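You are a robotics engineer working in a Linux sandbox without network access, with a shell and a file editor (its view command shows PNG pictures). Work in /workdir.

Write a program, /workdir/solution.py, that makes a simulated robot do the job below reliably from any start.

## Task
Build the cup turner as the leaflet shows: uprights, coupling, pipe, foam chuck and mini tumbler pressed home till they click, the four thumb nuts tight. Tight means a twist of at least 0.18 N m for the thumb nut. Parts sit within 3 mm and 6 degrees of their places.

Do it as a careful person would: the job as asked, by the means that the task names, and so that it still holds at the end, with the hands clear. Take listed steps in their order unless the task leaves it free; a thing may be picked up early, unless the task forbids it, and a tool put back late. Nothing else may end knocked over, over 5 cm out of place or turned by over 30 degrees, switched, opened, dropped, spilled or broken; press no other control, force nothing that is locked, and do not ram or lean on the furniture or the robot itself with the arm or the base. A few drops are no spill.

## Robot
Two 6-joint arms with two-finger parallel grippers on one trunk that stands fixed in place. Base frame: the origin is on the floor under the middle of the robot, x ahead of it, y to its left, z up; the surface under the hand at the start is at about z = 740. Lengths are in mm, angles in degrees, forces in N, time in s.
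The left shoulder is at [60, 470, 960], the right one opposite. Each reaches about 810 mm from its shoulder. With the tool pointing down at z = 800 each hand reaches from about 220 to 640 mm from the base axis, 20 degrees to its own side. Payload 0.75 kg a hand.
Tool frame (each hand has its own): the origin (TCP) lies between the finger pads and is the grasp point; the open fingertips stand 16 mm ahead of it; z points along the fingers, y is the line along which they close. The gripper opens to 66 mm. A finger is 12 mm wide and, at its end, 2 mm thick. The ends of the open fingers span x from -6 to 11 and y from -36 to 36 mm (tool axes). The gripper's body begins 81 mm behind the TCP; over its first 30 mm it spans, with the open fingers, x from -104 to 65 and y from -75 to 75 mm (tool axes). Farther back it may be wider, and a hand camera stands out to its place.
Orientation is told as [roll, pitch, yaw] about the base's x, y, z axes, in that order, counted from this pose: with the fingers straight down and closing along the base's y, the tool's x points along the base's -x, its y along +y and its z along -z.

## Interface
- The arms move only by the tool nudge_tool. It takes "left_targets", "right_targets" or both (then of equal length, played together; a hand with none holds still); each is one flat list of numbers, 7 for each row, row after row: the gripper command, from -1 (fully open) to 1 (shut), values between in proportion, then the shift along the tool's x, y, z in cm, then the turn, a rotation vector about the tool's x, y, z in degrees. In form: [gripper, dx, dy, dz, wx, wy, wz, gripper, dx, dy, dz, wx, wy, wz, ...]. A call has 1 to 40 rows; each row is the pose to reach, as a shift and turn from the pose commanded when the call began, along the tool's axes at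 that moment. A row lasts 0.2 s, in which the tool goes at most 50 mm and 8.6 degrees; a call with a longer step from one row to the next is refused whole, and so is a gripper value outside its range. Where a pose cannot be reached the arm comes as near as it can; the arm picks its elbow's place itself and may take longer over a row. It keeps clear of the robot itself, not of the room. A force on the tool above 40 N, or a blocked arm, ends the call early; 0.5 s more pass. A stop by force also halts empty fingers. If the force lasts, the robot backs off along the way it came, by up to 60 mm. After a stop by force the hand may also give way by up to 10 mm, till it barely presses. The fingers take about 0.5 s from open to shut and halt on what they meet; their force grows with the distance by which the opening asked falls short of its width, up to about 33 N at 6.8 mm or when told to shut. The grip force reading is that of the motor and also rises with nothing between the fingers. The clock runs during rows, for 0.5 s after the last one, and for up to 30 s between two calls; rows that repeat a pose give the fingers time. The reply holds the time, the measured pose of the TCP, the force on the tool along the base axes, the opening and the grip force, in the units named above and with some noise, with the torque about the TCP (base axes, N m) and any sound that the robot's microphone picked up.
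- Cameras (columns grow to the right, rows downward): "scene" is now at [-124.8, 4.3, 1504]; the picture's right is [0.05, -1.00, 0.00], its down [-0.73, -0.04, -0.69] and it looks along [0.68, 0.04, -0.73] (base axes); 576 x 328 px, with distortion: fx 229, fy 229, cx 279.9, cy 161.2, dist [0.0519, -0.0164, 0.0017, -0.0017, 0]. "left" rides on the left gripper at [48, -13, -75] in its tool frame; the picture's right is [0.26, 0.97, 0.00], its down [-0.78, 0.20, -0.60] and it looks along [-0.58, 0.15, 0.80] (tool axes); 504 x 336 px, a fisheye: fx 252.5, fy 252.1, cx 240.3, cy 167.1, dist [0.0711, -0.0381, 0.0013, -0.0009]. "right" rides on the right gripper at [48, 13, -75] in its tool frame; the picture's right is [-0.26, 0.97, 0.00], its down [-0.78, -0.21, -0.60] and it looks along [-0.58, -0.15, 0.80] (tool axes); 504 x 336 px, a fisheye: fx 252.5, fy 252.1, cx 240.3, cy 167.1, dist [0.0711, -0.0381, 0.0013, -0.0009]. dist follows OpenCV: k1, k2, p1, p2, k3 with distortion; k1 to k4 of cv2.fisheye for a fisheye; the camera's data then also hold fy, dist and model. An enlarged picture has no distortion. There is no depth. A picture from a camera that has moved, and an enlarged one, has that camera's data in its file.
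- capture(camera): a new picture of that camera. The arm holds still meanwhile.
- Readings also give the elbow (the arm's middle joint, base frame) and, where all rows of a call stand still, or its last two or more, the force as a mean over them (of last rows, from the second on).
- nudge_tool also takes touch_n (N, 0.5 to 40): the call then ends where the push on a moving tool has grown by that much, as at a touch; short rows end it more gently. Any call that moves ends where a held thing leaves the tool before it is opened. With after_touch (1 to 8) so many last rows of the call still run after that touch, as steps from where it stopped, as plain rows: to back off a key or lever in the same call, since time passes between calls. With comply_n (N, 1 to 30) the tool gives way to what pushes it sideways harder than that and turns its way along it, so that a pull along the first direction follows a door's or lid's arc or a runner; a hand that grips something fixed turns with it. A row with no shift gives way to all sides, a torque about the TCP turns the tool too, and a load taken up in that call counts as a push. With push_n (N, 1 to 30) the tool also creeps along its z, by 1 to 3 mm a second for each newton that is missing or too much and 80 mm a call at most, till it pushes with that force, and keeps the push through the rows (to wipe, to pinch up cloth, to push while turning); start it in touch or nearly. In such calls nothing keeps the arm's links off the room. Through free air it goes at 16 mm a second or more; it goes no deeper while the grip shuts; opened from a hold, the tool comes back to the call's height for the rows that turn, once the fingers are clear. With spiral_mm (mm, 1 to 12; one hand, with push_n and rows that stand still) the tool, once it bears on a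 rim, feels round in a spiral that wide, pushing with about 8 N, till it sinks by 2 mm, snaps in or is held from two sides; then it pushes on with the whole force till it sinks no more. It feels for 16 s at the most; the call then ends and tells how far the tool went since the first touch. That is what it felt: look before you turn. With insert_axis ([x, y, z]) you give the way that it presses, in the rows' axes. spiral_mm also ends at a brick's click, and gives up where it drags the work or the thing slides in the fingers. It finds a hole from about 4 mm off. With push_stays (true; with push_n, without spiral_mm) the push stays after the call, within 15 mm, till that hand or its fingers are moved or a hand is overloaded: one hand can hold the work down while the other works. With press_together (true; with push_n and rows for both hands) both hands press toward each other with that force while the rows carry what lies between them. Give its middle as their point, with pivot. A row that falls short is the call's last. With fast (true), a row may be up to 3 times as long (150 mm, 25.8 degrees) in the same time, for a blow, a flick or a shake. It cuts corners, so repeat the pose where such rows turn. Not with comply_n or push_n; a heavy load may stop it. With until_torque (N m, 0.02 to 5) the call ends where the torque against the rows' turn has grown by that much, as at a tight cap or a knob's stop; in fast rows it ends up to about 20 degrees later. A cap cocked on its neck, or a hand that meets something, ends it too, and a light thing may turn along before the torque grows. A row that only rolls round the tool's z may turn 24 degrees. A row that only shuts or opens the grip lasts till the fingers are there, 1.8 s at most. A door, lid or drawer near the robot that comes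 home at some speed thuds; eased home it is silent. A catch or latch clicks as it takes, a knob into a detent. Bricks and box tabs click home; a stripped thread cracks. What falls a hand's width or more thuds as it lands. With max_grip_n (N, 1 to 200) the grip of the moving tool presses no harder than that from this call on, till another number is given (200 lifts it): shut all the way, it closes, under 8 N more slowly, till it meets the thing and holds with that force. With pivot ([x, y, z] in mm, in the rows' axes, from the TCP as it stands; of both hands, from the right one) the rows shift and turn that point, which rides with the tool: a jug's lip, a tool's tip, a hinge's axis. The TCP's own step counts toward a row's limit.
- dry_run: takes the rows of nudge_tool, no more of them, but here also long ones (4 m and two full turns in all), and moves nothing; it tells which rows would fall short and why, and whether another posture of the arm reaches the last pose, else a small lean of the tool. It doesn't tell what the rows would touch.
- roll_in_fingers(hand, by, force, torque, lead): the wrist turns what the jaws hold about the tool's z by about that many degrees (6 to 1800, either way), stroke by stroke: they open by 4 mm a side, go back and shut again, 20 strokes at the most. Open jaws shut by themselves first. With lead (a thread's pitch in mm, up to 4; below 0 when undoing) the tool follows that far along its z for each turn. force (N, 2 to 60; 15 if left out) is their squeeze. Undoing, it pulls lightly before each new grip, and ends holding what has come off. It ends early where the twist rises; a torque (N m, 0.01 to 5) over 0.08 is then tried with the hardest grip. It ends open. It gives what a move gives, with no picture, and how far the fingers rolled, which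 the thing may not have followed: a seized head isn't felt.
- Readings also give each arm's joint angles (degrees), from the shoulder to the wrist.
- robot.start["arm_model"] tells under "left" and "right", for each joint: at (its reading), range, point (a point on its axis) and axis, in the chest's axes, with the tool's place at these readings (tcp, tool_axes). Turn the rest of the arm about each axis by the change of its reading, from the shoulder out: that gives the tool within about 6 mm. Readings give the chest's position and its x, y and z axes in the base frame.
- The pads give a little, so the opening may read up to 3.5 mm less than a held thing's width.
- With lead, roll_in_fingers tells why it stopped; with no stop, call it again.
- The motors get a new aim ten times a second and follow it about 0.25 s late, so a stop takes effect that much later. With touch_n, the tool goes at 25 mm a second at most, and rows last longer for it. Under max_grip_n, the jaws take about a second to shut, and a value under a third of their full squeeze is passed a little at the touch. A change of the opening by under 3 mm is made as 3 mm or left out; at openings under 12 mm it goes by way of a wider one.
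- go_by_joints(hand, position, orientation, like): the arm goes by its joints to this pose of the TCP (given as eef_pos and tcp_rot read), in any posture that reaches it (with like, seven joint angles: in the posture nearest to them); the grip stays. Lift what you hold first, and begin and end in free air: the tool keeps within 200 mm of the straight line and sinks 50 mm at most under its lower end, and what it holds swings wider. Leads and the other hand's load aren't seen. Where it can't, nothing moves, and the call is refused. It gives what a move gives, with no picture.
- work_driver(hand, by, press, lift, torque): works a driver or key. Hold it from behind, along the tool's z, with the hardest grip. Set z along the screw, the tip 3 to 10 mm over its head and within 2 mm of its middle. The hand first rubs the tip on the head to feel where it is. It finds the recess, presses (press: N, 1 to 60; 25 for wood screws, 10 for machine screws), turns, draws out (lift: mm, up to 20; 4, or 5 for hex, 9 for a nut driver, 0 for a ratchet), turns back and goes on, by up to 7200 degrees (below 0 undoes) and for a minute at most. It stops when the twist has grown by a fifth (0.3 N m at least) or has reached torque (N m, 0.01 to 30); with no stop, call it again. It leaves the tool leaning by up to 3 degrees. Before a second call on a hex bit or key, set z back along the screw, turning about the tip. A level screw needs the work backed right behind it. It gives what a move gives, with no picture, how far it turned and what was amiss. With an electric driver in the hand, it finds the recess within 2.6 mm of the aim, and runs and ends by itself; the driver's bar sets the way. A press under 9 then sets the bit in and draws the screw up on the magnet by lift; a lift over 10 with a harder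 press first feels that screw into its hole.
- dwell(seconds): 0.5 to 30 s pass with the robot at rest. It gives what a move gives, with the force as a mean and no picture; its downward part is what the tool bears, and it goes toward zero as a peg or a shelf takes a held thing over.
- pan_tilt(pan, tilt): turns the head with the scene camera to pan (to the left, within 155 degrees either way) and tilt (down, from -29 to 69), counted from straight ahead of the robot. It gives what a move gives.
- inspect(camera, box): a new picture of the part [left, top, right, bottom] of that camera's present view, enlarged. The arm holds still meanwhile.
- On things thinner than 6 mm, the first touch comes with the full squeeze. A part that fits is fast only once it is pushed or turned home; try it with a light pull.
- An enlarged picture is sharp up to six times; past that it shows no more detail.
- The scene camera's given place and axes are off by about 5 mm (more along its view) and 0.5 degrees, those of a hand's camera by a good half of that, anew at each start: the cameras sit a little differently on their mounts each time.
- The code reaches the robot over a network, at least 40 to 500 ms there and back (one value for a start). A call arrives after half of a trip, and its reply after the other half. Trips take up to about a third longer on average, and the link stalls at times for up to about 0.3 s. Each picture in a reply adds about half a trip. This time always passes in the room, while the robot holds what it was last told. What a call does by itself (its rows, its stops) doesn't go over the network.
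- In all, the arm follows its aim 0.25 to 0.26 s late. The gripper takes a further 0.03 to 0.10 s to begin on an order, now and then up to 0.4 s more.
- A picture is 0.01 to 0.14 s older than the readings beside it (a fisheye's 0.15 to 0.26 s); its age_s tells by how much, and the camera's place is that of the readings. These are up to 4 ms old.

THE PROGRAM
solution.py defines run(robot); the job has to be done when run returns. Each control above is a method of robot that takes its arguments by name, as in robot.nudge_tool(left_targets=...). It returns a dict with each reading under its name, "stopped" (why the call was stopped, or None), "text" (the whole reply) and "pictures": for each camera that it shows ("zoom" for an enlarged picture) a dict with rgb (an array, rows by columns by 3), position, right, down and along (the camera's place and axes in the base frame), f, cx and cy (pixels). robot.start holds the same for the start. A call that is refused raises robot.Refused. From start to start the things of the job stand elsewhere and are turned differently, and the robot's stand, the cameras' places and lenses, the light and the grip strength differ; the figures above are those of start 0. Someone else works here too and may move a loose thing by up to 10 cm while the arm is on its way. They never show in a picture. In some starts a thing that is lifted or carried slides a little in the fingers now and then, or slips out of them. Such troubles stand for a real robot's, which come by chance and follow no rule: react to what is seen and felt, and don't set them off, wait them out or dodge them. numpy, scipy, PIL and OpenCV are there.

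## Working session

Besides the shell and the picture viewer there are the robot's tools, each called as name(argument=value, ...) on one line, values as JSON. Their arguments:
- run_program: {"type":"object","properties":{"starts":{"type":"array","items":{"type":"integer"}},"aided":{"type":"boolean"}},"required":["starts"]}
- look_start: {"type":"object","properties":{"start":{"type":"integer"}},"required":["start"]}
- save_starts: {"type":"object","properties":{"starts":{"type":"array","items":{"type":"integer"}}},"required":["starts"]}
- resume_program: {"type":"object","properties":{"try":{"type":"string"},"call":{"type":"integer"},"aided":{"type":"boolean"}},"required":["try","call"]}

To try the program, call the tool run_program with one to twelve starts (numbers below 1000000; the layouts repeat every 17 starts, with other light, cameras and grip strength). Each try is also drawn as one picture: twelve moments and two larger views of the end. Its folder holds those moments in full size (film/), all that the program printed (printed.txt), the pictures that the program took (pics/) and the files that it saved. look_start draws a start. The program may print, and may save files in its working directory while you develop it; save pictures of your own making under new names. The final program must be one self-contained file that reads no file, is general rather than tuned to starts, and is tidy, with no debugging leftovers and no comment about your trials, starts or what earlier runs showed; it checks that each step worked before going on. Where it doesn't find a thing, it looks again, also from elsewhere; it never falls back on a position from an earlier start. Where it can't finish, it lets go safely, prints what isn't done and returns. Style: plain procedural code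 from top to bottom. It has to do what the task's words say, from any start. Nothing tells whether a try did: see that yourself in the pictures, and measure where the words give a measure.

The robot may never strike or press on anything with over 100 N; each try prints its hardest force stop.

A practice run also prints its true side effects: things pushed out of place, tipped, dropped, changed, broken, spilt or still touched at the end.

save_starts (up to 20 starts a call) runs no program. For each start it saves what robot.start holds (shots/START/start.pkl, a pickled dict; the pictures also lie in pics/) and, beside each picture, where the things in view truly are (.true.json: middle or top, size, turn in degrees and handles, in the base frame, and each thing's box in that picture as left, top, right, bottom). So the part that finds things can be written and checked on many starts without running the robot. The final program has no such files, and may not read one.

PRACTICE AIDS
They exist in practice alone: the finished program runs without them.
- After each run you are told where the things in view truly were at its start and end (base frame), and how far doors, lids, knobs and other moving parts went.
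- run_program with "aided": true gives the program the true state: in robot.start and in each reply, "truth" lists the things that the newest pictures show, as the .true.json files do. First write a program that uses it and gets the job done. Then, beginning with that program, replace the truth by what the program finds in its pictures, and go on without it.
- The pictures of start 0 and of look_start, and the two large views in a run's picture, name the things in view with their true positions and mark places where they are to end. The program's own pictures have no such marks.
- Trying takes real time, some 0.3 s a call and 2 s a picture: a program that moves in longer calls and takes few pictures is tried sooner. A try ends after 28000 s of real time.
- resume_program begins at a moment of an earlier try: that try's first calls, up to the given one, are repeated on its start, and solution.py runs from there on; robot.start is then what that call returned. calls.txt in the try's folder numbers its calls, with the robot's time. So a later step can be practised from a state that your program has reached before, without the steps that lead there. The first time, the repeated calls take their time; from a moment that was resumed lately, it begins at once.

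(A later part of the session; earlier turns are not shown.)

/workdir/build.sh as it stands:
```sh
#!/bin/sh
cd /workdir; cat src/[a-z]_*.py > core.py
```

```bash
cd /workdir && cat src/e_arms.py src/k_base.py
```

```text
# ---------------------------------------------------------------- the arms

SHOULDERS = {"left": np.array([60.0, 470, 960]), "right": np.array([60.0, -470, 960])}
UPPER_ARM, FOREARM, HAND = np.array([60.0, 0, 300]), 300.0, 199.8
JOINT_LOW, JOINT_HIGH = np.array([-130, -80, 24, -140, 16, -164]), np.array([130, 63, 165, 140, 119, 164])
STIFFNESS = np.array([2.5, 6, 8, 1.4, 2, 0.27])                  # N m for a degree
JOINT_SCATTER = np.array([0.08, 0.15, 0.12, 0.1, 0.12, 0.12])
FLANGE, DOWN = spin(Y, 90), np.diag([-1.0, 1, -1])


def arm_poses(hand, q):
    """The tool's pose, the elbow and the wrist for one set of joint angles or many."""
    R = spin(Z, q[..., 0]) @ spin(Y, q[..., 1])
    elbow = SHOULDERS[hand] + R @ UPPER_ARM
    R = R @ spin(Y, q[..., 2] - 90)
    wrist = elbow + FOREARM * R[..., 0]
    R = R @ spin(X, q[..., 3]) @ spin(Y, q[..., 4]) @ spin(X, q[..., 5]) @ FLANGE
    return pose(R, wrist + HAND * R[..., 2]), elbow, wrist


def joints_for(hand, T):
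    """Joint angles for one tool pose or many; beyond reach the arm is stretched toward it."""
    x, y, z = (T[..., :3, 3] - HAND * T[..., :3, 2] - SHOULDERS[hand]).T
    out, upper = np.hypot(x, y), norm(UPPER_ARM)
    span = np.hypot(out, z)
    rise = np.arctan2(z, out) + np.arccos(np.clip((upper ** 2 + span ** 2 - FOREARM ** 2) / (2 * upper * span), -1, 1))
    waist = np.degrees(np.arctan2(y, x))
    shoulder = np.degrees(np.arctan2(UPPER_ARM[2], UPPER_ARM[0]) - rise)
    dip = np.degrees(np.arctan2(upper * np.sin(rise) - z, out - upper * np.cos(rise)))
    M = spin(Y, -dip) @ spin(Z, -waist) @ T[..., :3, :3] @ FLANGE.T
    wrist = np.degrees([np.arctan2(M[..., 1, 0], -M[..., 2, 0]), np.arccos(np.clip(M[..., 0, 0], -1, 1)),
                        np.arctan2(M[..., 0, 1], M[..., 0, 2])])
    return np.stack([waist, shoulder, dip - shoulder + 90, *wrist], -1)


def joint_room(q):
    """Degrees left to the nearest joint limit."""
    return np.minimum(q - JOINT_LOW, JOINT_HIGH - q).min(-1)


def friction_band(hand, q):
    """A joint comes to rest in a band beside its aim: the band's middle and half its width."""
    T, elbow, wrist = arm_poses(hand, q)
    lever = 0.83 * elbow + 1.02 * wrist + 0.4 * T[..., :3, 3] - 2.25 * SHOULDERS[hand]
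    load = 9.81e-3 * (lever * spin(Z, q[..., 0])[..., 0]).sum(-1)[..., None] * np.eye(6)[1]
    return [0, 0.23, 0.34, 0, 0, 0] + 0.142 * load, arms[hand]["friction"] + 0.099 * load


def read_pose(reply, hand):
    return pose(Rotation.from_euler("xyz", reply[hand + "_tcp_rot"], degrees=True).as_matrix() @ DOWN, reply[hand + "_eef_pos"])


def joints(hand):
    """The true joint angles: the readings and their calibrated offsets."""
    return arms[hand]["read"] + arms[hand]["offsets"]


def tool_pose(hand):
    return arm_poses(hand, joints(hand))[0]


def listen(reply):
    """Counts the clicks of parts that go home and the pops of parts that come out again."""
    for line in reply["text"].splitlines():
        if line.startswith("heard"):
            world["clicks"] += line.count("snap") + line.count("click")
            world["pops"] += line.count("pop")
    return reply


def take_readings(reply):
    listen(reply)
    for hand, arm in arms.items():
        arm.update(read=joints_for(hand, read_pose(reply, hand)), opening=reply[hand + "_gripper_width"],
                   squeeze=reply[hand + "_grip_force"], twist=read_pose(reply, hand)[:3, 2] @ reply[hand + "_wrist_torque"],
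                   force=np.array(reply.get(hand + "_mean force", reply[hand + "_force"])))
        if arm["held"]:
            put(arm["held"], tool_pose(hand) @ arm["held"]["in hand"])
    return reply


def resting_aim(hand, q):
    """The aim at which the joints stay at q and press on nothing."""
    return q - arms[hand]["offsets"] - friction_band(hand, q)[0]


def forget_aim(hand):
    """After the robot has moved by itself, its aim is taken to lie in the middle of the friction band."""
    arms[hand].update(aim=resting_aim(hand, joints(hand)), trust=0.0)


def send(aims):
    """Runs rows of joint aims for one hand or both. The last aim of the shorter list is held."""
    count = max(len(rows) for rows in aims.values())
    aims = {hand: np.vstack([arms[hand]["aim"], rows] + [rows[-1]] * (count - len(rows))) for hand, rows in aims.items()}
    tools = [arm_poses(hand, rows)[0] for hand, rows in aims.items()]
    steps = np.array([to_vector(inverse(T[:-1]) @ T[1:]) for T in tools])
    splits = np.maximum(norm(steps[..., :3]) / 47, norm(steps[..., 3:]) / 8.2).max(0).astype(int) + 1
    places = np.concatenate([k + np.arange(1, n + 1) / n for k, n in enumerate(splits)])
    for chunk in np.array_split(places, np.ceil(len(places) / 40)):
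        targets, ends = {}, {}
        for hand, rows in aims.items():
            q = np.array([np.interp(chunk, np.arange(count + 1), column) for column in rows.T]).T
            v = to_vector(inverse(arm_poses(hand, arms[hand]["aim"])[0]) @ arm_poses(hand, q)[0])
            targets[hand + "_targets"] = np.c_[np.full(len(q), arms[hand]["grip"]), v[:, :3] / 10, v[:, 3:]].ravel().tolist()
            ends[hand] = q[-1]
        reply = take_readings(world["robot"].nudge_tool(**targets))
        for hand in aims:
            arms[hand].update(aim=ends[hand], trust=arms[hand]["trust"] * (hand + " hand out of reach" not in reply["text"]))
        if reply["stopped"]:
            for hand in aims:
                forget_aim(hand)
            raise Setback(f"the move was stopped: {reply['stopped']}")
    return reply


def paced(hand, path, speed):
    """Rows along a path of joint angles, at up to speed mm/s and gentle at both ends."""
    T = arm_poses(hand, path)[0]
    steps = to_vector(inverse(T[:-1]) @ T[1:])
    turns = np.maximum(norm(steps[:, 3:]), 0.7 * np.abs(np.diff(path, axis=0)).max(1))
    rows = np.r_[0, np.cumsum(np.maximum(norm(steps[:, :3]) / (0.2 * speed), turns / min(7.5, speed / 12)) + 1e-6)]
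    weights = np.r_[0.5, np.ones(int(rows[-1])), 0.5] if rows[-1] > 0.5 else np.ones(1)
    return np.array([np.interp(np.cumsum(weights) / weights.sum() * rows[-1], rows, column) for column in path.T]).T


def aims_for(hand, rows):
    """Aims that lead each joint through its friction to the wanted angles."""
    steps = np.diff(np.vstack([joints(hand), rows]), axis=0)
    way = np.sign(steps) * (np.abs(steps) > 0.035 / len(rows))
    return resting_aim(hand, rows) + way * friction_band(hand, rows)[1], way[-1]


def follow(hand, path, speed, free=True):
    """Moves along a path of joint angles. In free air it learns from where the joints end."""
    arm, rows = arms[hand], paced(hand, path, speed)
    aims, way = aims_for(hand, rows)
    send({hand: np.vstack([aims, aims[-1], resting_aim(hand, rows[-1])])})
    if free:
        miss = joints(hand) - rows[-1]
        arm["aim"] = arm["aim"] + miss * (1 - 0.7 * arm["trust"])
        arm["friction"] = np.clip(arm["friction"] - 0.12 * arm["trust"] * way * np.clip(miss, -0.3, 0.3), 0.03, 0.8)
        arm["trust"] = min(arm["trust"] + 0.5, 1)


def straight_line(hand, start, end):
    step = step_between(start, end, np.zeros(3))
    shares = np.linspace(0, 1, int(max(norm(step[:3]) / 8, norm(step[3:]) / 3)) + 2)
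    return joints_for(hand, moved(start, start[:3, 3], shares[:, None] * step))


def glide(hand, target, speed=100, free=True):
    path = straight_line(hand, tool_pose(hand), target)
    if joint_room(path).min() < min(-7, joint_room(path[0]) - 1) or np.abs(np.diff(path, axis=0)).max() > 25:
        raise Setback("the arm can't go there in a straight line")
    follow(hand, path, speed, free)


def joint_rates(hand, point):
    """The step of a point of the tool for a degree of each joint, as columns."""
    T = arm_poses(hand, joints(hand) + 0.01 * np.r_[np.zeros((1, 6)), np.eye(6)])[0]
    return np.array([step_between(T[0], turned, point) for turned in T[1:]]).T / 0.01


def settle(hand, target, point, way, across=0.5, along=1.2):
    """Brings a point of the tool to its place within tolerances across and along a way.
    Every joint that moves adds an error of its own, so the last corrections use as few joints as will do."""
    weights = np.diag([1 / across] * 3 + [1 / 1.0] * 3)
    weights[:3, :3] -= np.outer(way, way) * (1 / across - 1 / along)
    for attempt in range(9):
        miss = step_between(tool_pose(hand), target, point)
        if norm(weights @ miss) < 1 + 0.1 * attempt:
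            return
        if norm(miss[:3]) > 5 or norm(miss[3:]) > 3:
            if attempt > 1:
                raise Setback("something is in the hand's way")
            glide(hand, target, 70)
            continue
        rates, choices = weights @ joint_rates(hand, point), []
        for used in list(itertools.product((0, 1), repeat=6))[1:]:
            change = np.linalg.solve((rates * used).T @ (rates * used) + np.eye(6), (rates * used).T @ weights @ miss)
            choices.append((np.hypot(norm(weights @ miss - rates @ change), np.linalg.norm(rates * used * JOINT_SCATTER)), change))
        follow(hand, joints(hand) + np.outer([0, 1], min(choices, key=lambda choice: choice[0])[1]), 60)


def strain(hand, point, force):
    """How far the joints' aims must lead for a point of the tool to push with a force."""
    return np.degrees(joint_rates(hand, point)[:3].T @ force) / 1000 / STIFFNESS


def push_aim(hand, point, force):
    """The aim at which a point of the tool pushes with a force from where it is."""
    lead = strain(hand, point, force)
    return resting_aim(hand, joints(hand)) + lead + friction_band(hand, joints(hand))[1] * np.clip(lead / 0.2, -1, 1)


def stay(hand, relaxed=False):
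    """Holds still while the fingers move or the strain is taken off. No harm can come of that, so a stop is only a delay."""
    for _ in range(3):
        with contextlib.suppress(Setback):
            send({hand: [resting_aim(hand, joints(hand)) if relaxed else arms[hand]["aim"]] * 2})
            return


def roll(hand, by, opening, step=23, **options):
    """Sets the fingers and turns the last joint alone; tells whether the turn was stopped."""
    arm = arms[hand]
    arm["grip"] = 1 - opening / 33
    rows = [(arm["grip"], 0, 0, 0, 0, 0, angle) for angle in np.linspace(0, by, int(abs(by) / step) + 2)]
    reply = take_readings(world["robot"].nudge_tool(**{hand + "_targets": np.ravel(rows).tolist()}, **options))
    arm["aim"][5] += by
    if reply["stopped"]:
        forget_aim(hand)
    return bool(reply["stopped"])


def set_opening(hand, opening):
    """Opens the fingers to a width; 0 shuts them with their whole force."""
    arms[hand]["grip"] = float(np.clip(1 - opening / 33, -1, 1))
    stay(hand)


# ---------------------------------------------------------------- moving the base to where both hands reach it

# Distances from a shoulder that are easy and just possible for fitting a part, and the cost of handing it over.
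REACHES = {"thumb nut": (535, 570, 1), "washer": (550, 615, 20), "cord peg": (570, 720, 3), "pipe": (570, 700, 3)}
SLIDING_COST = 5.0
BASE_RIM = np.array([(x, y, 5.0) for x in np.linspace(-160, 160, 23) for y in np.linspace(-65, 65, 9) if abs(x) == 160 or abs(y) == 65])


def on_table(x, y, angle):
    x, y, angle = np.broadcast_arrays(x, y, angle)
    return pose(spin(Z, angle), np.stack([x, y, np.full(x.shape, world["table"])], -1))


def crowding(places):
    """How much the base would be in the way of other things at each of some places; loose parts matter less than the rest,
    but need room for the fingers. Its pan end had better not stand out over the table's edge."""
    things, rim = standing_things(the("base"), *mounted()), apply(places, BASE_RIM)
    fixed = [thing for thing in things if thing["kind"] in ("leaflet", *TRAYS)]
    zones = ((4, 12, fixed), (1, 12, things), (0.3, 40, standing_things(the("base"), *mounted(), *fixed)))
    return (sum(weight * (room - gaps(rim, 0, some, room, False).min(-1)) for weight, room, some in zones)
            + np.maximum(TRUNK_FRONT - 5 - rim[..., 0].min(-1), 0) + 0.03 * np.maximum(world["front"] - apply(places, 160 * X)[..., 0], 0))


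def reach_cost(seat, places):
    """How awkward a seat is to reach with the base at each of some places, for the hand beside the part's tray or the other one."""
    kind = seat["kind"]
    easy, farthest, handover = REACHES.get(kind, (560, 680, 20))
    costs = []
    for hand in HANDS:
        away = norm((apply(places @ seat["place"], MODELS[kind]["middle"] * (kind != "pipe" or hand == "right")) - SHOULDERS[hand])[:, :2])
        costs.append(7 * (np.maximum(away - easy, 0) / (farthest - easy)) ** 2 + 20 * (away > farthest)
                     + handover * all(kind != stocked for stocked, _ in TRAYS[hand + " tray"]))
    shunned = [20 * (norm(places[:, :2, 3] - spot) < 20) for spot in seat["shunned"]]
    return np.min(costs, 0) + np.sum(shunned, 0)


def station(seats):
    """Where the base is best for the first of the seats still to fill, given that sliding it is an effort too.
    It stands across the robot, with its motor end on the left."""
    x, y = np.array(list(itertools.product(world["front"] + np.arange(62, 140, 8), np.arange(-200, 300, 6)))).T
    places = np.r_[[the("base")["pose"]], on_table(x, y, -90)]
    crowded = crowding(places)
    drawbacks = 0.1 * crowded + 20 * (crowded > 35)
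    drawbacks[0] = min(drawbacks[0], 0.3) + 50 * (abs(wrapped(heading(places[0]) + 90)) > 8 or places[0, 0, 3] < world["front"] + 50)
    total = np.zeros(len(places))
    for seat in reversed(seats):
        total = reach_cost(seat, places) + drawbacks + 0.002 * places[:, 0, 3] + np.minimum(total, total.min() + SLIDING_COST)
    return places[np.argmin(total + SLIDING_COST * (np.arange(len(places)) > 0))]


def base_route(goal):
    """Places that lead the base to its goal: it slides, turns where there is room, and slides again."""
    start = the("base")["pose"]
    angle = wrapped(heading(goal) - heading(start))
    ends = np.array([[*start[:2, 3], heading(start)], [*goal[:2, 3], heading(start)]])
    routes = []
    for by in (angle, angle - 360 * np.sign(angle)):
        last = ends[1] + [0, 0, by]
        routes.append([ends[0], last])
        for x, y in itertools.product(goal[0, 3] + np.arange(0, 151, 50), goal[1, 3] + np.arange(-90, 91, 30)):
            routes.append([ends[0], [x, y, ends[0, 2]], [x, y, last[2]], last])
    paths = [np.vstack([np.linspace(a, b, int(norm(np.subtract(b, a) * [1, 1, 2]) / 12) + 2) for a, b in itertools.pairwise(route)]) for route in routes]
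    stretch = [np.maximum(np.min([norm(path[:, :2] - shoulder[:2]) for shoulder in SHOULDERS.values()], 0) - 510, 0) for path in paths]
    costs = [len(path) + crowding(on_table(*path.T)).sum() + beyond[1:] @ np.abs(np.diff(path[:, 2])) / 400 for path, beyond in zip(paths, stretch)]
    return on_table(*paths[np.argmin(costs)].T)


def base_grips():
    """Grips on the walls of the base's mortises, on the uprights that stand in it and on the clamps that are screwed to them."""
    nuts = sum(part["kind"] == "thumb nut" for part in mounted())
    fast = ["motor upright", "pipe upright"] + ["motor clamp", "pipe clamp"][:nuts // 2]
    return GRIPS["base"] + [dict(grip, tool=part["on base"] @ grip["tool"]) for part in mounted() if part["kind"] in fast
                            for grip in GRIPS[part["kind"]] if grip["firm"]]


def reachable_count(hand, tools):
    """How many of the tool poses, from the first on, an arm can pass through in one go."""
    q = joints_for(hand, tools)
    fine = (joint_room(q) > 2) & np.r_[True, np.abs(np.diff(q, axis=0)).max(1) < 25]
    fine &= arm_gaps(hand, q, 40, standing_things(the("base"), *mounted()), None, 6).min(1) > 3
    return np.argmin(np.r_[fine, False])


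def move_base(seats):
    """Brings the base to its station, grip by grip. While it is light it is carried, later it is slid."""
    base = the("base")
    lift = shift(0, 0, 15 if len(mounted()) < 4 else 2)
    if base["lost"]:
        raise Setback("the base was not found")
    for _ in range(10):
        put(base, level(base["pose"]))
        goal = station(seats)
        if norm(step_between(base["pose"], goal, np.zeros(3)) * [1, 1, 1, 2, 2, 2]) < 7:
            return
        for hand in HANDS:
            put_away(hand)
        route, grips, options = base_route(goal), base_grips(), []
        tools = np.array([grip["tool"] for grip in grips])
        for hand in HANDS:
            costs = tool_costs(hand, base["pose"] @ tools, grips, np.zeros(3), standing_things(base))
            options += [(cost + grip["cost"] - 30 * reachable_count(hand, lift @ route @ grip["tool"]) / len(route), hand, grip)
                        for cost, grip in zip(costs, grips) if np.isfinite(cost)]
        if not options:
            return
        _, hand, grip = min(options, key=lambda option: option[0])
        make_room(hand)
        take(hand, base, grip, base["pose"] @ grip["tool"], np.zeros(3))
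        if arms[hand]["held"]:
            tools = route @ inverse(base["in hand"])
            tools = tools[:max(reachable_count(hand, lift @ tools), 1)]
            glide(hand, lift @ tool_pose(hand), 40, False)
            follow(hand, np.vstack([joints(hand), joints_for(hand, lift @ tools[1:])]), 100, False)
            glide(hand, tools[-1], 30, False)
            let_go(hand)
            look_at(hand, base)
    raise Setback("the base could not be brought within reach")
```

```bash
cd /workdir && cat src/j_handle.py src/i_grips.py
```

```text
# ---------------------------------------------------------------- handling things

SOFT_GRIPS = {"foam chuck": 36.0}       # the opening to ask for, where the full squeeze would flatten a thing


def level(T):
    return shift(*T[:2, 3], world["table"]) @ turn(Z, heading(T))


def missed(thing, how="is not where it was"):
    thing["misses"].append(middle_of(thing))
    return Lost(f"the {thing['kind']} {how}", thing)


def fit_base(view, doubt=2.0):
    """The pose of the base, with all that is on it, as a view shows it. Where it was found again, a poorer fit will do."""
    base, fits = the("base"), []
    for spread in (doubt, 4 * doubt):
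        fits.append(fit_near([aimed_at(view, base, *mounted())], model_of(base), level(base["pose"]),
                             doubt_of((spread, spread, 1.5), (0.4, 0.4, spread / 2.5))))
        if fits[-1]["score"] > 0.42:
            break
    best = fits[-1] if merit(fits[-1]) > merit(fits[0]) + 0.06 else fits[0]
    if best["score"] < (0.25 if misses_near(base, middle_of(base)) or best["surprise"] < 4 and best is fits[0] else 0.4):
        raise missed(base)
    return best["pose"]


def look_at(hand, thing):
    """Tells from the hand's camera how a loose thing lies."""
    model, middle = MODELS[thing["kind"]], middle_of(thing)
    if thing["kind"] == "base":
        put(thing, fit_base(snap(hand, around(apply(tool_pose(hand), (STANDOFF + 25) * Z), 100)), 3))
        return
    reach = 8 + reach_of(thing["doubt"])
    view = snap(hand, outline_of(model, thing["pose"], reach))
    fit = fit_near([aimed_at(view, thing)], model, thing["pose"], thing["doubt"] + doubt_of((2.5, 2.5, 1.0), 1))
    if "stopover" not in thing and (fit["score"] < 0.45 or not thing["sure"]):
        fit = search(view, thing, middle, reach + 2, dict(fit, surprise=fit["surprise"] - 12 * thing["sure"]))
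    if fit["score"] < (0.24 if misses_near(thing, middle) or "stopover" in thing else 0.33):
        raise missed(thing)
    thing.update(pose=fit["pose"], doubt=fit["doubt"], sure=True)


def held_outline(hand):
    """Points that bound the held thing, with room for a swing about the pads."""
    thing = arms[hand]["held"]
    return outline_of(MODELS[thing["kind"]], thing["pose"], 6 + 0.3 * norm(middle_of(thing) - apply(tool_pose(hand), TIP)))


def fit_held(hand, views):
    """Tells how the held thing sits in the fingers, and whether it was seen there at all.
    It is taken to have slid or swung only if that explains the views much better."""
    thing, tool, best = arms[hand]["held"], tool_pose(hand), dict(score=0.2)
    model, pads, views = MODELS[thing["kind"]], apply(tool, TIP - 4 * Z), [aimed_at(view, thing) for view in views]
    stages = [(0, 1, 0, 1), (0, 4, 0.1, 0.6), (0, 9, 0.15, 0.4)] + [(s * angle, 4, 0.15, 0.36) for angle in (25, 50, 75) for s in SIDES]
    for angle, slip, gain, enough in stages:
        if best["score"] < enough:
            guess = turn(tool[:3, 1], angle, pads) @ thing["pose"]
            swing = np.r_[np.radians(np.cross(tool[:3, 1], apply(guess, model["middle"]) - pads)), tool[:3, 1]]
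            fit = fit_near(views, model, guess, doubt_of((1.2 * slip, 0.3, 1.2 * slip), (0.8, 0.3, 0.8), tool) + np.outer(swing, swing) * (2 * slip) ** 2)
            best = fit if fit["score"] > best["score"] + gain else best
    if "pose" in best:
        thing.update({"pose": best["pose"], "in hand": inverse(tool) @ best["pose"]})
    return best["score"] > 0.3


def has_slid(thing, taken):
    return norm(step_between(taken, thing["in hand"], MODELS[thing["kind"]]["middle"]) * [1, 1, 1, 0.6, 0.6, 0.6]) > 5


def holds(hand, kind, grip):
    """Whether the shut fingers stand as far apart as the grip should keep them."""
    return grip["width"] / 2 < arms[hand]["opening"] < grip["width"] + 4 and arms[hand]["squeeze"] > 1.2


def check_hold(hand):
    thing = arms[hand]["held"]
    if not holds(hand, thing["kind"], thing["grip"]):
        arms[hand]["held"] = None
        thing.pop("stopover", None)
        raise Lost(f"the {thing['kind']} slipped out", thing)


def withdraw(hand):
    glide(hand, tool_pose(hand) @ shift(0, 0, -STANDOFF), 80)


def let_go(hand):
    """Opens the fingers a little and draws them back."""
    arms[hand]["held"] = None
    set_opening(hand, max(arms[hand]["gripped"], arms[hand]["opening"]) + 10)
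    withdraw(hand)


def take(hand, thing, grip, tool, way_out):
    """Looks at a thing from just before a grip and takes it. Where it lies other than thought, it is only looked at."""
    G = inverse(thing["pose"]) @ tool
    arms[hand]["grip"] = 1 - open_width(grip) / 33
    travel(hand, tool @ shift(0, 0, -STANDOFF))
    look_at(hand, thing)
    tools = thing["pose"] @ symmetries(thing["kind"]) @ G
    steps = np.array([step_between(tool, T, np.zeros(3)) for T in tools])
    best = np.argmin(norm(steps))
    if norm(steps[best, :3]) > 12 or norm(steps[best, 3:]) > 14:
        return
    tool = tools[best]
    try:
        settle(hand, tool @ shift(0, 0, -18), TIP, tool[:3, 2], 1.5, 3)
        glide(hand, tool, 50)
        settle(hand, tool, TIP, tool[:3, 2], 1.0, 1.0)
    except Setback as setback:
        thing["failed"].append(tool)
        raise missed(thing, f"was not reached, as {setback}") from setback
    miss = to_vector(inverse(tool_pose(hand)) @ tool)
    set_opening(hand, SOFT_GRIPS.get(thing["kind"], 0))
    if not holds(hand, thing["kind"], grip):
        thing["failed"].append(tool)
        set_opening(hand, open_width(grip))
        glide(hand, tool @ shift(0, 0, -STANDOFF))
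        raise missed(thing, "was missed by the fingers")
    thing.update({"grip": grip, "in hand": from_vector(miss * [1, 0, 1, 0, 1, 0]) @ inverse(tool) @ thing["pose"]})
    arms[hand].update(held=thing, gripped=grip["width"])
    thing.pop("seat", None)
    if thing.pop("stopover", None):
        let_go(other(hand))
    elif way_out.any():
        glide(hand, shift(way_out) @ tool_pose(hand), 50)
        check_hold(hand)
    thing.pop("way out", None)
    if "swings" in grip:
        follow(hand, through([joints(hand), raised(hand, joints(hand), tool[2, 3] + 110)]), 50)
        check_hold(hand)
        fit_held(hand, [snap(hand, held_outline(hand))])


def set_down(hand, place, tool):
    """Brings the held thing to a stopover: holds it out for the other hand, or stands it on the ground.
    If it has slid on the way, it stays in the hand."""
    thing = arms[hand]["held"]
    kind, taken = thing["kind"], thing["in hand"]
    travel(hand, shift(place["way out"]) @ tool)
    check_hold(hand)
    seen = fit_held(hand, [snap(hand, held_outline(hand))])
    if "divide" in place:
        thing.update(stopover=dict(place, pose=thing["pose"]), doubt=doubt_of(2, 1))
    elif not has_slid(thing, taken):
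        tool = tool @ taken @ inverse(thing["in hand"])
        settle(hand, shift(4 * Z) @ tool, apply(thing["in hand"], MODELS[kind]["middle"]), Z, 1.5, 1.2)
        glide(hand, shift(-Z) @ tool, 20, False)
        let_go(hand)
        thing.update(pose=let_down(kind, thing["pose"], -Z), doubt=doubt_of((1.5, 1.5, 0.5), 3), sure=seen)


def put_away(hand):
    """Sets down what a hand holds, wherever there is room for it."""
    thing = arms[hand]["held"]
    if not thing:
        return
    for place in itertools.chain.from_iterable(stopovers(thing)):
        (cost,), (tool,) = grip_costs(hand, thing, [present_grip(thing)], place)
        if np.isfinite(cost) and "divide" not in place:
            thing.pop("stopover", None)
            set_down(hand, place, tool)
            if not arms[hand]["held"]:
                return
    raise Setback(f"there is no place to put the {thing['kind']}")


def in_the_way(thing):
    """The loose part that keeps the hands from a thing, if there is one."""
    if any(arm["held"] for arm in arms.values()) or easiest_grip(thing):
        return None
    for part in standing_things(thing, the("base"), *mounted()):
        if part["kind"] in GRIPS and easiest_grip(part):
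            place, part["pose"] = part["pose"], None
            freed, part["pose"] = easiest_grip(thing), place
            if freed:
                return part
    return None


def set_aside(part):
    hand, grip, tool = easiest_grip(part)
    make_room(hand)
    take(hand, part, grip, tool, 25 * Z)
    put_away(hand)


def bring(thing, seat):
    """Gets a thing into a hand with a grip that fits its seat; gives the hand and its pose at the seat."""
    for _ in range(14):
        if part := in_the_way(thing):
            set_aside(part)
            continue
        hand, grip, place, tool = plan(thing, seat)
        if "stopover" not in thing:
            make_room(hand)
        if place is seat:
            return hand, tool
        if arms[hand]["held"] is thing:
            set_down(hand, place, tool)
        else:
            take(hand, thing, grip, tool, place["way out"])
    raise Setback(f"the {thing['kind']} could not be brought to its place")


def make_room(hand):
    if not arms[other(hand)]["held"]:
        park(other(hand))


# ---------------------------------------------------------------- choosing grips

STANDOFF = 45.0
LEEWAY = 0.6 + 0.25 * GRIPPER[:, 3]


def grips_at(point, closing, width, depth, best, spread=180, firm=True, cost=0.0, pad=FINGER_X):
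    """Grips that close along an axis at a point, with the fingertips some depth past it. They come from the best
    direction or up to spread degrees beside it; only firm ones will do for fitting the part."""
    grips = []
    for angle, side in itertools.product(range(-min(spread, 165), spread + 1, 15), SIDES):
        ahead = spin(closing, angle) @ best
        R = np.c_[np.cross(side * closing, ahead), side * closing, ahead]
        grips.append(dict(tool=pose(R, point - R @ [pad, 0, FINGER_TIP - depth]), width=width, firm=firm, slack=0, cost=cost + abs(angle) / 60))
    return grips


def clamp_grips(half, height, beside):
    return (grips_at((0, 0, height - 5), X, 2 * half, 3, -Z, 60)
            + grips_at((0, beside, height / 2), X, 2 * half, 4, -Z, firm=False)
            + [grip for y in (beside, 42) for grip in grips_at((0, y, height / 2), Z, height, 4, -Y, 135, False)])


def upright_grips(half, groove):
    """Across its thickness or, for when it lies flat, at a corner beside the groove, where it swings upright as it is lifted."""
    corners = [dict(grip, swings=True) for s in SIDES
               for grip in grips_at((s * (half - 3), 24.7 + groove / 2, AXIS_HEIGHT - 3), Y, 50.6 - groove, 3, -unit(s * X + Z), 45, False, 1)]
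    return grips_at((0, 0, 57), X, 2 * half, 3, -Z, 45) + grips_at((0, 28, 39), X, 2 * half, 4, -Y, firm=False) + corners


def rod_grips(radius, places, depth, spread=45, **options):
    """Grips across a round part. Those from which the hand's camera faces its open end are better."""
    return [dict(grip, cost=grip["cost"] + 0.3 * k + 3 * (grip["tool"][2, 0] < 0))
            for k, z in enumerate(places) for grip in grips_at((0, 0, z), Y, 2 * radius, depth, X, spread, **options)]


GRIPS = {
    "base": [grip for x, s, (beside, deep) in itertools.product((PIPE_X, MOTOR_X), SIDES, ((0, 11), (-4, 7), (4, 7)))
             for grip in grips_at((x + beside, s * 47.7, BASE_TOP - deep), Y, 34.6, 0, -Z, 45, cost=abs(x) / 4.5 + abs(beside) / 2)]
            + grips_at((-150.7, 0, BASE_TOP - 10), X, 18.6, 2, -Z, 45, cost=28),
    "cord peg": grips_at((0, 0, 60), Y, 8, 8, -Z, 90) + grips_at((0, 0, 50), Y, 8, 2.5, X, 15, False, 1),
    "drip pan": grips_at((0, 0, 11), Y, 56, 2, -Z, 45) + grips_at((0, 0, 8), Y, 56, 2, Z, 45, False)
                + grips_at((42, 0, 9), Y, 56, 2, -X, 90, False),
    "motor upright": upright_grips(16, 14.1),
    "pipe upright": upright_grips(10, 11.2),
    "motor": grips_at((-14, 0, 11), Z, 22, 5, X, 45) + rod_grips(25, [11], 6, 180, firm=False),
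    "motor clamp": clamp_grips(16, 36, 34),
    "pipe clamp": clamp_grips(10, 22, 24),
    "washer": grips_at((0, 0, 1.5), Y, 16.4, 3.5, -Z, 15) + grips_at((0, 0, 1.5), Y, 16.4, 0.3, -Z, 0, cost=2),
    "thumb nut": grips_at((0, 0, 12), Y, 27, 9, -Z, 0, pad=0) + grips_at((0, 0, 12), Y, 27, 3, -Z, firm=False)
                 + grips_at((0, 0, 12), X, 31, 3, -Z, firm=False, cost=1) + grips_at((0, 0, 2), X, 16, 2.2, Z, 60, False, 1),
    "coupling": rod_grips(9, [12], 5) + rod_grips(7.5, [28], 3.5) + rod_grips(9, [12], 3, 180, firm=False),
    "pipe": rod_grips(13.3, [10], 6) + rod_grips(10.7, [122, 140, 100, 45, 174], 6, firm=False),
    "foam chuck": rod_grips(22, [22], 7) + rod_grips(22, [20], 5, 180, firm=False),
    "tumbler": rod_grips(27, [56, 41], 7) + rod_grips(27, [63, 19], 5, 180, firm=False),
}


# Where along a part two hands can meet to hand it over.
DIVIDES = {"cord peg": (35, 25), "pipe": (92, 66), "thumb nut": (5.6,)}


def symmetries(kind):
    count = SYMMETRY.get(kind, 1)
    turns = turn(Z, np.arange(count) * 360 / count)
    return np.r_[turns, turns @ turn(X, 180, MODELS[kind]["middle"])] if kind in ("cord peg", "washer") else turns


def open_width(grip):
    return min(grip["width"] + 14, 66)


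def fits_part(kind, grip):
    """Whether the open gripper can come to a grip without meeting the part itself."""
    centres = apply(grip["tool"] @ shift(np.outer([0, 10, 20, 35], -Z)), gripper_points(open_width(grip)))
    return (distance(MODELS[kind], centres) - GRIPPER[:, 3] > 0.5 * LEEWAY).all()


GRIPS = {kind: [grip for grip in grips if fits_part(kind, grip)] for kind, grips in GRIPS.items()}


def new_grips(thing):
    """The grips to choose from. Each time that none of them would do, they may come a little closer to all limits."""
    return [dict(grip, slack=min(thing["cornered"], 2)) for grip in GRIPS[thing["kind"]]]


def present_grip(thing):
    """The grip as it has turned out. As it is there already, it may come a little closer to all limits than a new one."""
    return dict(thing["grip"], tool=inverse(thing["in hand"]), slack=2)


def tool_costs(hand, tools, grips, way_out, things, divide=None):
    """How awkward it is for a hand to come to the tool pose of each grip and leave by a way, or the reverse; infinite where it can't.
    Where two hands meet, each keeps to its side of y = divide."""
    openings, slack = np.repeat([(open_width(grip), grip["slack"]) for grip in grips], len(tools) // len(grips), 0).T
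    costs = np.zeros(len(tools)) if divide is not None else (angle_between(tools[:, :3, 2], -Z) / 40) ** 2
    room, leeway = np.full(len(tools), 20.0), np.full(len(tools), 4.0)
    checks = [(0, 0), (STANDOFF, 0), (0, 1), (10, 0), (25, 0), (0, 0.01), (0, 0.25), (0, 0.6)]
    k = np.arange(len(tools))
    for back, out in checks:
        if len(k):
            room[k] = np.minimum(room[k], joint_room(joints_for(hand, shift(out * way_out) @ tools[k] @ shift(0, 0, -back))) + slack[k])
            k = k[room[k] > 0]
    for back, out in checks:
        points = GRIPPER[:, :3] + GRIPPER[:, 4:] * Y * (openings[k, None, None] - 10 * bool(out))
        centres = apply(shift(out * way_out) @ tools[k] @ shift(0, 0, -back), points)
        gap = gaps(centres, GRIPPER[:, 3], things, 20)
        if divide is not None:
            gap = np.minimum(gap, np.sign(SHOULDERS[hand][1]) * (centres[..., 1] - divide) - GRIPPER[:, 3])
        leeway[k] = np.minimum(leeway[k], ((gap + slack[k, None]) / LEEWAY).min(1, initial=4))
        k = k[leeway[k] > 0.9]
    costs[k] += 4 / leeway[k] - 1 + 12 / (room[k] + 3)
    return np.where(np.isin(np.arange(len(tools)), k), costs, np.inf)


def grip_costs(hand, thing, grips, place):
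    """For each grip, the least cost of it with the thing at a place, and the tool's pose for that. Poses that have failed are shunned."""
    tools = place["pose"] @ symmetries(thing["kind"]) @ np.array([grip["tool"] for grip in grips])[:, None]
    flat = tools.reshape(-1, 4, 4)
    costs = tool_costs(hand, flat, grips, place["way out"], standing_things(thing), place.get("divide"))
    for failed in thing["failed"]:
        costs += 6 * (norm(to_vector(inverse(failed) @ flat)) < 25)
    costs = (costs + np.abs(joints_for(hand, flat) - joints(hand)).max(1) / 300).reshape(tools.shape[:2])
    return costs.min(1) + [grip["cost"] / 2 for grip in grips], tools[np.arange(len(grips)), costs.argmin(1)]


def free_spots(thing):
    """Level places on the table or the base with room for a thing: for both hands, for each, and some more of each sort."""
    base, size = the("base"), np.sort(MODELS[thing["kind"]]["high"] - MODELS[thing["kind"]]["low"])[-1] / 2
    grid = np.array(list(itertools.product(np.arange(world["front"] + size + 20, 700, 12), np.arange(-500, 600, 12), [world["table"]])))
    if size < 20:
        grid = np.r_[grid, apply(base["pose"], list(itertools.product(range(-100, 150, 8), (-53, 53), [BASE_TOP])))]
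    things = standing_things(thing)
    ring = np.c_[arc((0, 0), size + 2, 0, 330, 12), np.full(12, 7.5)]
    grid = grid[gaps(grid[:, None] + np.r_[ring, ring * [0.5, 0.5, 1]], 0, things, 10).min(1) > 3]
    heights = np.array([30, 60, 100, 140.0])
    room = gaps(grid[:, None] + heights[:, None] * Z, 0.5 * heights + 5, things, 20).min(1)
    reaches = np.array([norm((grid - SHOULDERS[hand])[:, :2]) for hand in HANDS]).T
    spots = []
    for limits in ((550, 570), (430, 2000), (2000, 430), (540, 660), (680, 540)) * 3 * bool(len(grid)):
        crowding = np.sum([norm(grid - spot) < 30 for spot in spots], 0)
        spots.append(grid[np.argmin(np.maximum(reaches - limits, 0).max(1) - np.minimum(0.5 * room, 4 * room) + 1e3 * crowding + 0.02 * reaches.sum(1))])
    return spots


def stopovers(thing):
    """Places where a thing can change grips, in lots of rising effort: in the air between the hands, or set down."""
    kind, model = thing["kind"], MODELS[thing["kind"]]
    if kind in DIVIDES and (kind != "thumb nut" or thing["pose"][2, 2] < 0.9):
        yield [{"pose": shift(world["front"] + inward, 0, world["table"] + 200) @ turn(X, a) @ shift(0, 0, -z), "way out": 10 * Z,
                "divide": 0, "cost": 3 - inward / 30} for inward in (90, 40, -10) for a in (90, -90) for z in DIVIDES[kind]]
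    spots = free_spots(thing)
    for rests, some in ((RESTS[kind][:1], spots[:5]), (RESTS[kind][1:], spots[:3]), (RESTS[kind][:1], spots[5:])):
        lot = []
        for spot, R in itertools.product(some, rest_orientations(kind, 30, rests)):
            low = apply(R, model["hull"] - model["middle"])[:, 2].min() - 3 * (kind == "washer")
            lot.append(dict(pose=shift(spot - low * Z) @ R @ shift(-model["middle"]), cost=1, **{"way out": 25 * Z}))
        yield lot


def lying_place(thing):
    return thing.get("stopover") or {"pose": thing["pose"], "way out": thing.get("way out", 25 * Z)}


def easiest_grip(thing):
    """The hand, the grip and the tool's pose with which a thing is best taken where it lies, or None."""
    grips = new_grips(thing)
    costs, tools = zip(*[grip_costs(hand, thing, grips, lying_place(thing)) for hand in HANDS])
    h, g = np.unravel_index(np.argmin(costs), np.shape(costs))
    return (HANDS[h], grips[g], tools[h][g]) if np.isfinite(costs[h][g]) else None


def plan(thing, seat):
    """The next leg of the best way to bring a thing to its seat: a hand, its grip, and the place and tool pose
    at which that hand takes the thing or, if it holds it already, to which it brings it."""
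    holder = next((hand for hand in HANDS if arms[hand]["held"] is thing), None)
    grips = new_grips(thing) + ([present_grip(thing)] if holder else [])
    unfit = np.where([grip["firm"] for grip in grips], 0, np.inf)
    here, places, costs, tools = lying_place(thing), [], [], []
    for lot in itertools.chain([[here, seat]], stopovers(thing)):
        for place in lot:
            options = [grip_costs(hand, thing, grips, place) for hand in HANDS]
            places.append(place), costs.append([option[0] for option in options]), tools.append([option[1] for option in options])
        reach = np.array(costs)
        bring = np.full(reach.shape, np.inf)
        bring[1] = reach[1] + unfit
        for _ in range(4):
            take = (reach + bring.min(0))[..., :len(GRIPS[thing["kind"]])]
            for k, place in enumerate(places[2:], 2):
                onward = take[k].min(1)
                bring[k] = reach[k] + 6 + place["cost"] + (onward[::-1, None] if "divide" in place else onward.min())
        if holder and "divide" not in here:
            h = HANDS.index(holder)
            k = bring[:, h, -1].argmin()
            if np.isfinite(bring[k, h, -1]):
                return holder, grips[-1], places[k], tools[k][h][-1]
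        else:
            take[0, [hand == holder for hand in HANDS]] = np.inf
            h, g = np.unravel_index(take[0].argmin(), take[0].shape)
            if np.isfinite(take[0, h, g]):
                return HANDS[h], grips[g], here, tools[0][h][g]
    thing["cornered"] += 1
    raise OutOfReach(f"no grip on the {thing['kind']} leads to its place")
```

```bash
cd /workdir && cat dev.py tools/mk.sh; nproc; ls runs | tail -12
```

```text
"""development helpers: logging of pictures and fits"""
import os; os.environ['OMP_NUM_THREADS']=os.environ['OPENBLAS_NUM_THREADS']='1'
import sys,time,pickle,importlib.util,shutil; sys.path[:0]=['/workdir/tools']
import numpy as np,cv2,viz
cv2.setNumThreads(1); np.set_printoptions(suppress=True,linewidth=170,precision=1)
def load():
    shutil.copy('/workdir/core.py','core_used.py')
    sp=importlib.util.spec_from_file_location('core','core_used.py'); S=importlib.util.module_from_spec(sp); sp.loader.exec_module(S); return S
LOG=open('log.txt','w',buffering=1) if '/runs/' in os.getcwd() and not os.path.exists('log.txt') else sys.stdout; T0=time.time(); st=dict(calls=0,t=0,n=0,truth={},last=None)
def log(*a): print(f"[{st['calls']} {st['t']:.0f}s]",*a,file=LOG)
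class Spy:
    def __init__(s,r): s.r=r; s.start=r.start; s.Refused=r.Refused
    def __getattr__(s,n):
        def f(**k):
            t=time.time(); r=getattr(s.r,n)(**k); st['real_'+n]=st.get('real_'+n,0)+time.time()-t; st['n_'+n]=st.get('n_'+n,0)+1; st['calls']+=1; st['t']=r.get('t',st['t']) or st['t']
            if 'truth' in r and n in('capture','inspect'): st['truth']=r['truth']
            if n not in('capture','inspect'):
                st['last']=r
                extra=[l for l in r['text'].split('\n') if l and not l.startswith(('t:','left_','right_','chest','head','left joints allow','right joints allow','stops so far'))]
                if extra or r['stopped']: log('  >>',n,r['stopped'],extra,*([(h,r[h+'_eef_pos'],r[h+'_force'],r[h+'_gripper_width']) for h in ('left','right') if h+'_targets' in k] if r['stopped'] else ()))
                if st['t']>st.get('cap',2700): raise RuntimeError('time cap')
            return r
        return f
def show(S,view,items,label):
    st['n']+=1; os.makedirs('ov',exist_ok=True)
    cv2.imwrite(f"ov/{st['n']:03d}.jpg",viz.overlay(S,view,items,1,f"{st['n']} {label}"),[1,92])
def name(S,m): return next((k for k,v in S.MODELS.items() if v is m),'group')
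def pack(S,m):
    if m is S.PALM: return 'PALM'
    if 'members' in m: return [(pack(S,c),T) for c,T in m['members']]
    return next(([k] for k,v in S.MODELS.items() if v is m),None) and name(S,m) or [f is m for f in S.FINGERS].index(True)
def unpack(S,p): return S.PALM if p=='PALM' else S.group([(unpack(S,c),T) for c,T in p]) if isinstance(p,list) else S.MODELS[p] if isinstance(p,str) else S.FINGERS[p]
def truth_of(kind):
    key={'washer':'thick washer','motor':'gear motor','coupling':'brass coupling','pipe':'turner pipe','base':'turner base','group':'turner base','tumbler':'mini tumbler'}.get(kind,kind)
    return [(t['centre'],t.get('yaw'),t.get('tilt')) for t in st['truth'] or [] if t['name']==key]
def watch(S,keep=True):
    fn,se=S.fit_near,S.search
    def dump(view,**k):
        if keep: pickle.dump(dict(pic=dict(rgb=view['raw'],f=view['f'],cx=view['centre'][0],cy=view['centre'][1]),camera=view['camera'],name=view['name'],tools={h:(S.tool_pose(h),S.arms[h]['opening']) for h in S.HANDS},**k),open(f"ov/{st['n']:03d}.pkl",'wb'))
    pr=S.prepare; S.prepare=lambda p,c:dict(pr(p,c),raw=p['rgb'])
    def fit_near(views,m,T,d):
        t0=time.process_time(); f=fn(views,m,T,d); e=S.step_between(T,f['pose'],m['middle']); nm=name(S,m)
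        if nm=='group': nm=name(S,m['members'][0][0]).replace('group','fingers')+'+'
        tr=truth_of(nm); mid=S.apply(f['pose'],m['middle'])
        extra=('TRUE',min(tr,key=lambda t:S.norm(mid-t[0])),mid) if tr and 'members' not in m else ()
        for view in views:
            l=f"{nm} {view['name']} sc {f['score']:.2f} su {f['surprise']:.0f}"
            show(S,view,[(m,f['pose'])],l+f"\n{e}"); dump(view,model=pack(S,m),T=T,doubt=d,fit=f,covers=[(pack(S,c),P,fr) for c,P,fr in view['covers']])
        log(f"  #{st['n']}",nm,'+'.join(v['name'] for v in views),f"sc {f['score']:.2f} su {f['surprise']:.0f}",e,*extra,'%.1fs'%(time.process_time()-t0)); return f
    def search(view,th,spot,reach,*fits):
        t=time.process_time(); f=se(view,th,spot,reach,*fits); m=S.model_of(th); l=f"search {th['kind']} {view['name']} sc {f['score']:.2f} su {f['surprise']:.0f} ov {f.get('overlap',0):.2f}"
        show(S,view,[(m,f['pose'])] if 'pose' in f else [],l); log(f"  #{st['n']}",l,*( (S.apply(f['pose'],m['middle']),'up',f['pose'][2,:3].round(2).tolist()) if 'pose' in f else ()),'%.1fs'%(time.process_time()-t))
        dump(view,kind=th['kind'],index=[t is th for t in S.world['things']].index(True),spot=spot,reach=reach,fit=f,world={k:v for k,v in S.world.items() if k not in('robot','lenses')},arms=S.arms); return f
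    S.fit_near,S.search=fit_near,search
def replay(S,fn):
    d=pickle.load(open(fn,'rb')); d['view']=dict(S.prepare(d['pic'],d['camera']),name=d['name'])
    if 'model' in d: d['model']=unpack(S,d['model']); d['view']['covers']=[(unpack(S,c),P,fr) for c,P,fr in d['covers']]
    return d
def save(S,tag):
    w={k:v for k,v in S.world.items() if k!='robot'}; pickle.dump((w,S.arms,st['calls']),open(f'state_{tag}.pkl','wb')); log('SAVED',tag,'real %.0f cpu %.0f'%(time.time()-T0,time.process_time()),{k:round(v) for k,v in st.items() if k[:5]=='real_' or k[:2]=='n_'})
def restore(S,robot,fn):
    w,a,st['calls']=pickle.load(open(fn,'rb')); S.world.update(w,robot=robot); S.arms.update(a)
def use(S,g): g.update({k:v for k,v in vars(S).items() if not k.startswith('__')})
def note(S,h,tag,*a):
    A=S.arms[h]; r=st['last']; log(tag,'tcp',S.tool_pose(h)[:3,3],'F',A['force'],'M',np.round(r[h+'_wrist_torque'],2).tolist(),'w',A['opening'],'g',A['squeeze'],*a)
def trace(S):
    pl,se,tr=S.plan,S.settle,S.travel
    def plan(th,seat):
        t=time.process_time(); r=pl(th,seat); h,g,p,T=r
        log('PLAN',th['kind'],h,'w',g['width'],'firm' if g['firm'] else '','seat' if p is seat else 'air' if 'divide' in p else 'stop' if 'cost' in p else 'here','tcp',T[:3,3],'z',T[:3,2].round(2).tolist(),'x',T[:3,0].round(2).tolist(),'%.1fs'%(time.process_time()-t)); return r
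    def settle(h,T,p,*a):
        n=st['calls']; se(h,T,p,*a); log('  settle',st['calls']-n,S.step_between(T,S.tool_pose(h),p))
    S.plan,S.settle=plan,settle
    def wrap(n,after):
        f=getattr(S,n)
        def g(*a,**k):
            r=f(*a,**k); after(r,*a); return r
        setattr(S,n,g)
    wrap('set_opening',lambda r,h,w:w==0 and note(S,h,'  shut'))
    wrap('work_in',lambda r,h,*a:note(S,h,'  work_in left %.1f'%r))
    def pushed(r,h,path,lead,force,hp):
        log('  push n%d f%.0f'%(len(path),S.norm(force)),'miss',S.step_between(S.arm_poses(h,path[-1])[0],S.tool_pose(h),lead),'tcp',S.tool_pose(h)[:3,3],'F',S.arms[h]['force'],*(('help',S.tool_pose(hp)[:3,3],S.arms[hp]['force']) if hp else ()))
    wrap('push_through',pushed)
    wrap('roll',lambda r,h,by,w,*a:w==0 and log('  roll %.0f'%by,r,'j5 %.1f dq %.1f twist %.2f w %.1f'%(S.arms[h]['read'][5],(S.arms[h]['read']-S.arms[h]['aim'])[5],S.arms[h]['twist'],S.arms[h]['opening']),S.tool_pose(h)[:3,3]))
    wrap('fit_held',lambda r,h,v:log('  held seen',r,S.to_vector(S.arms[h]['held']['in hand']@S.arms[h]['held']['grip']['tool'])))
    wrap('hold_down',lambda r,h,*a:note(S,h,'  hold_down'))
    wrap('look_in_seat',lambda r,th,seat:log('  look_in_seat',r['sits'],'%.2f'%r['score'],S.to_vector(S.inverse(S.seated(th,seat))@r['pose'])))
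    wrap('press_home',lambda r,seat:log('  press_home',seat['kind'],'owed',S.clicks_owed()))
    wrap('set_aside',lambda r,p:log('  set_aside',p['kind'],S.middle_of(p)))
    wrap('calibrate',lambda r:log('calibrated',{h:S.arms[h]['offsets'].round(1).tolist() for h in S.HANDS},'table %.1f front %.0f'%(S.world['table'],S.world['front'])))
    wrap('survey_parts',lambda r:log('surveyed',*['\n     %s %s up %s%s'%(t['kind'],S.middle_of(t).round(),t['pose'][2,:3].round(1),' LOST'*bool(t['lost'])) for t in S.world['things'] if t['pose'] is not None]))
    S.print=lambda *a:(log('PRINT',*a),print(f"[{st['calls']} {st['t']:.0f}s]",*a))
    wrap('station',lambda r,*a:log('station',r[:3,3],'base',S.the('base')['pose'][:3,3],round(S.heading(S.the('base')['pose']))))

def drive(S,robot,first=0,last=20,skip=True,state=None):
    """the program's run(), with saved states; a seat that fails is skipped"""
    import traceback
    try:
        if state: restore(S,robot,state); relink(S)
        else: S.wake(robot); S.persist(S.survey,tries=2); save(S,0)
        for k in range(first,last):
            log('=== SEAT',k,S.SEATS[k]['kind'])
            try: S.persist(S.next_step,S.SEATS[k:],tries=4)
            except S.Setback as e:
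                S.print('FAILED seat',k,S.SEATS[k]['kind'],e)
                if not skip or k in (3,4,5,11,12): break
                for step in (S.draw_back,S.put_away):
                    for h in S.HANDS: step(h)
            save(S,k+1)
        for step in (S.draw_back,S.put_away,S.park):
            for h in S.HANDS: step(h)
    except Exception: S.print(traceback.format_exc())
    print('END',st['calls'],st['t'],'owed',S.clicks_owed(),'real %.0f cpu %.0f'%(time.time()-T0,time.process_time()))
def relink(S):
    for t in S.world['things']:
        if 'seat' in t: t['seat']=next(s for s in S.SEATS if s['kind']==t['seat']['kind'] and np.allclose(s['place'],t['seat']['place'],atol=3))
#!/bin/sh
# mk.sh 'args of drive' : writes a dev solution.py
cd /workdir; ./build.sh; cat > solution.py <<F
import sys; sys.path.insert(0,'/workdir'); import dev
def run(robot):
    S=dev.load(); dev.watch(S); dev.trace(S); dev.drive(S,dev.Spy(robot),$1)
F
2
035_start22
035_start24
035_start38
036_start17
036_start25
036_start26
036_start31
037_start41
037_start42
037_start43
037_start47
038_start43
```

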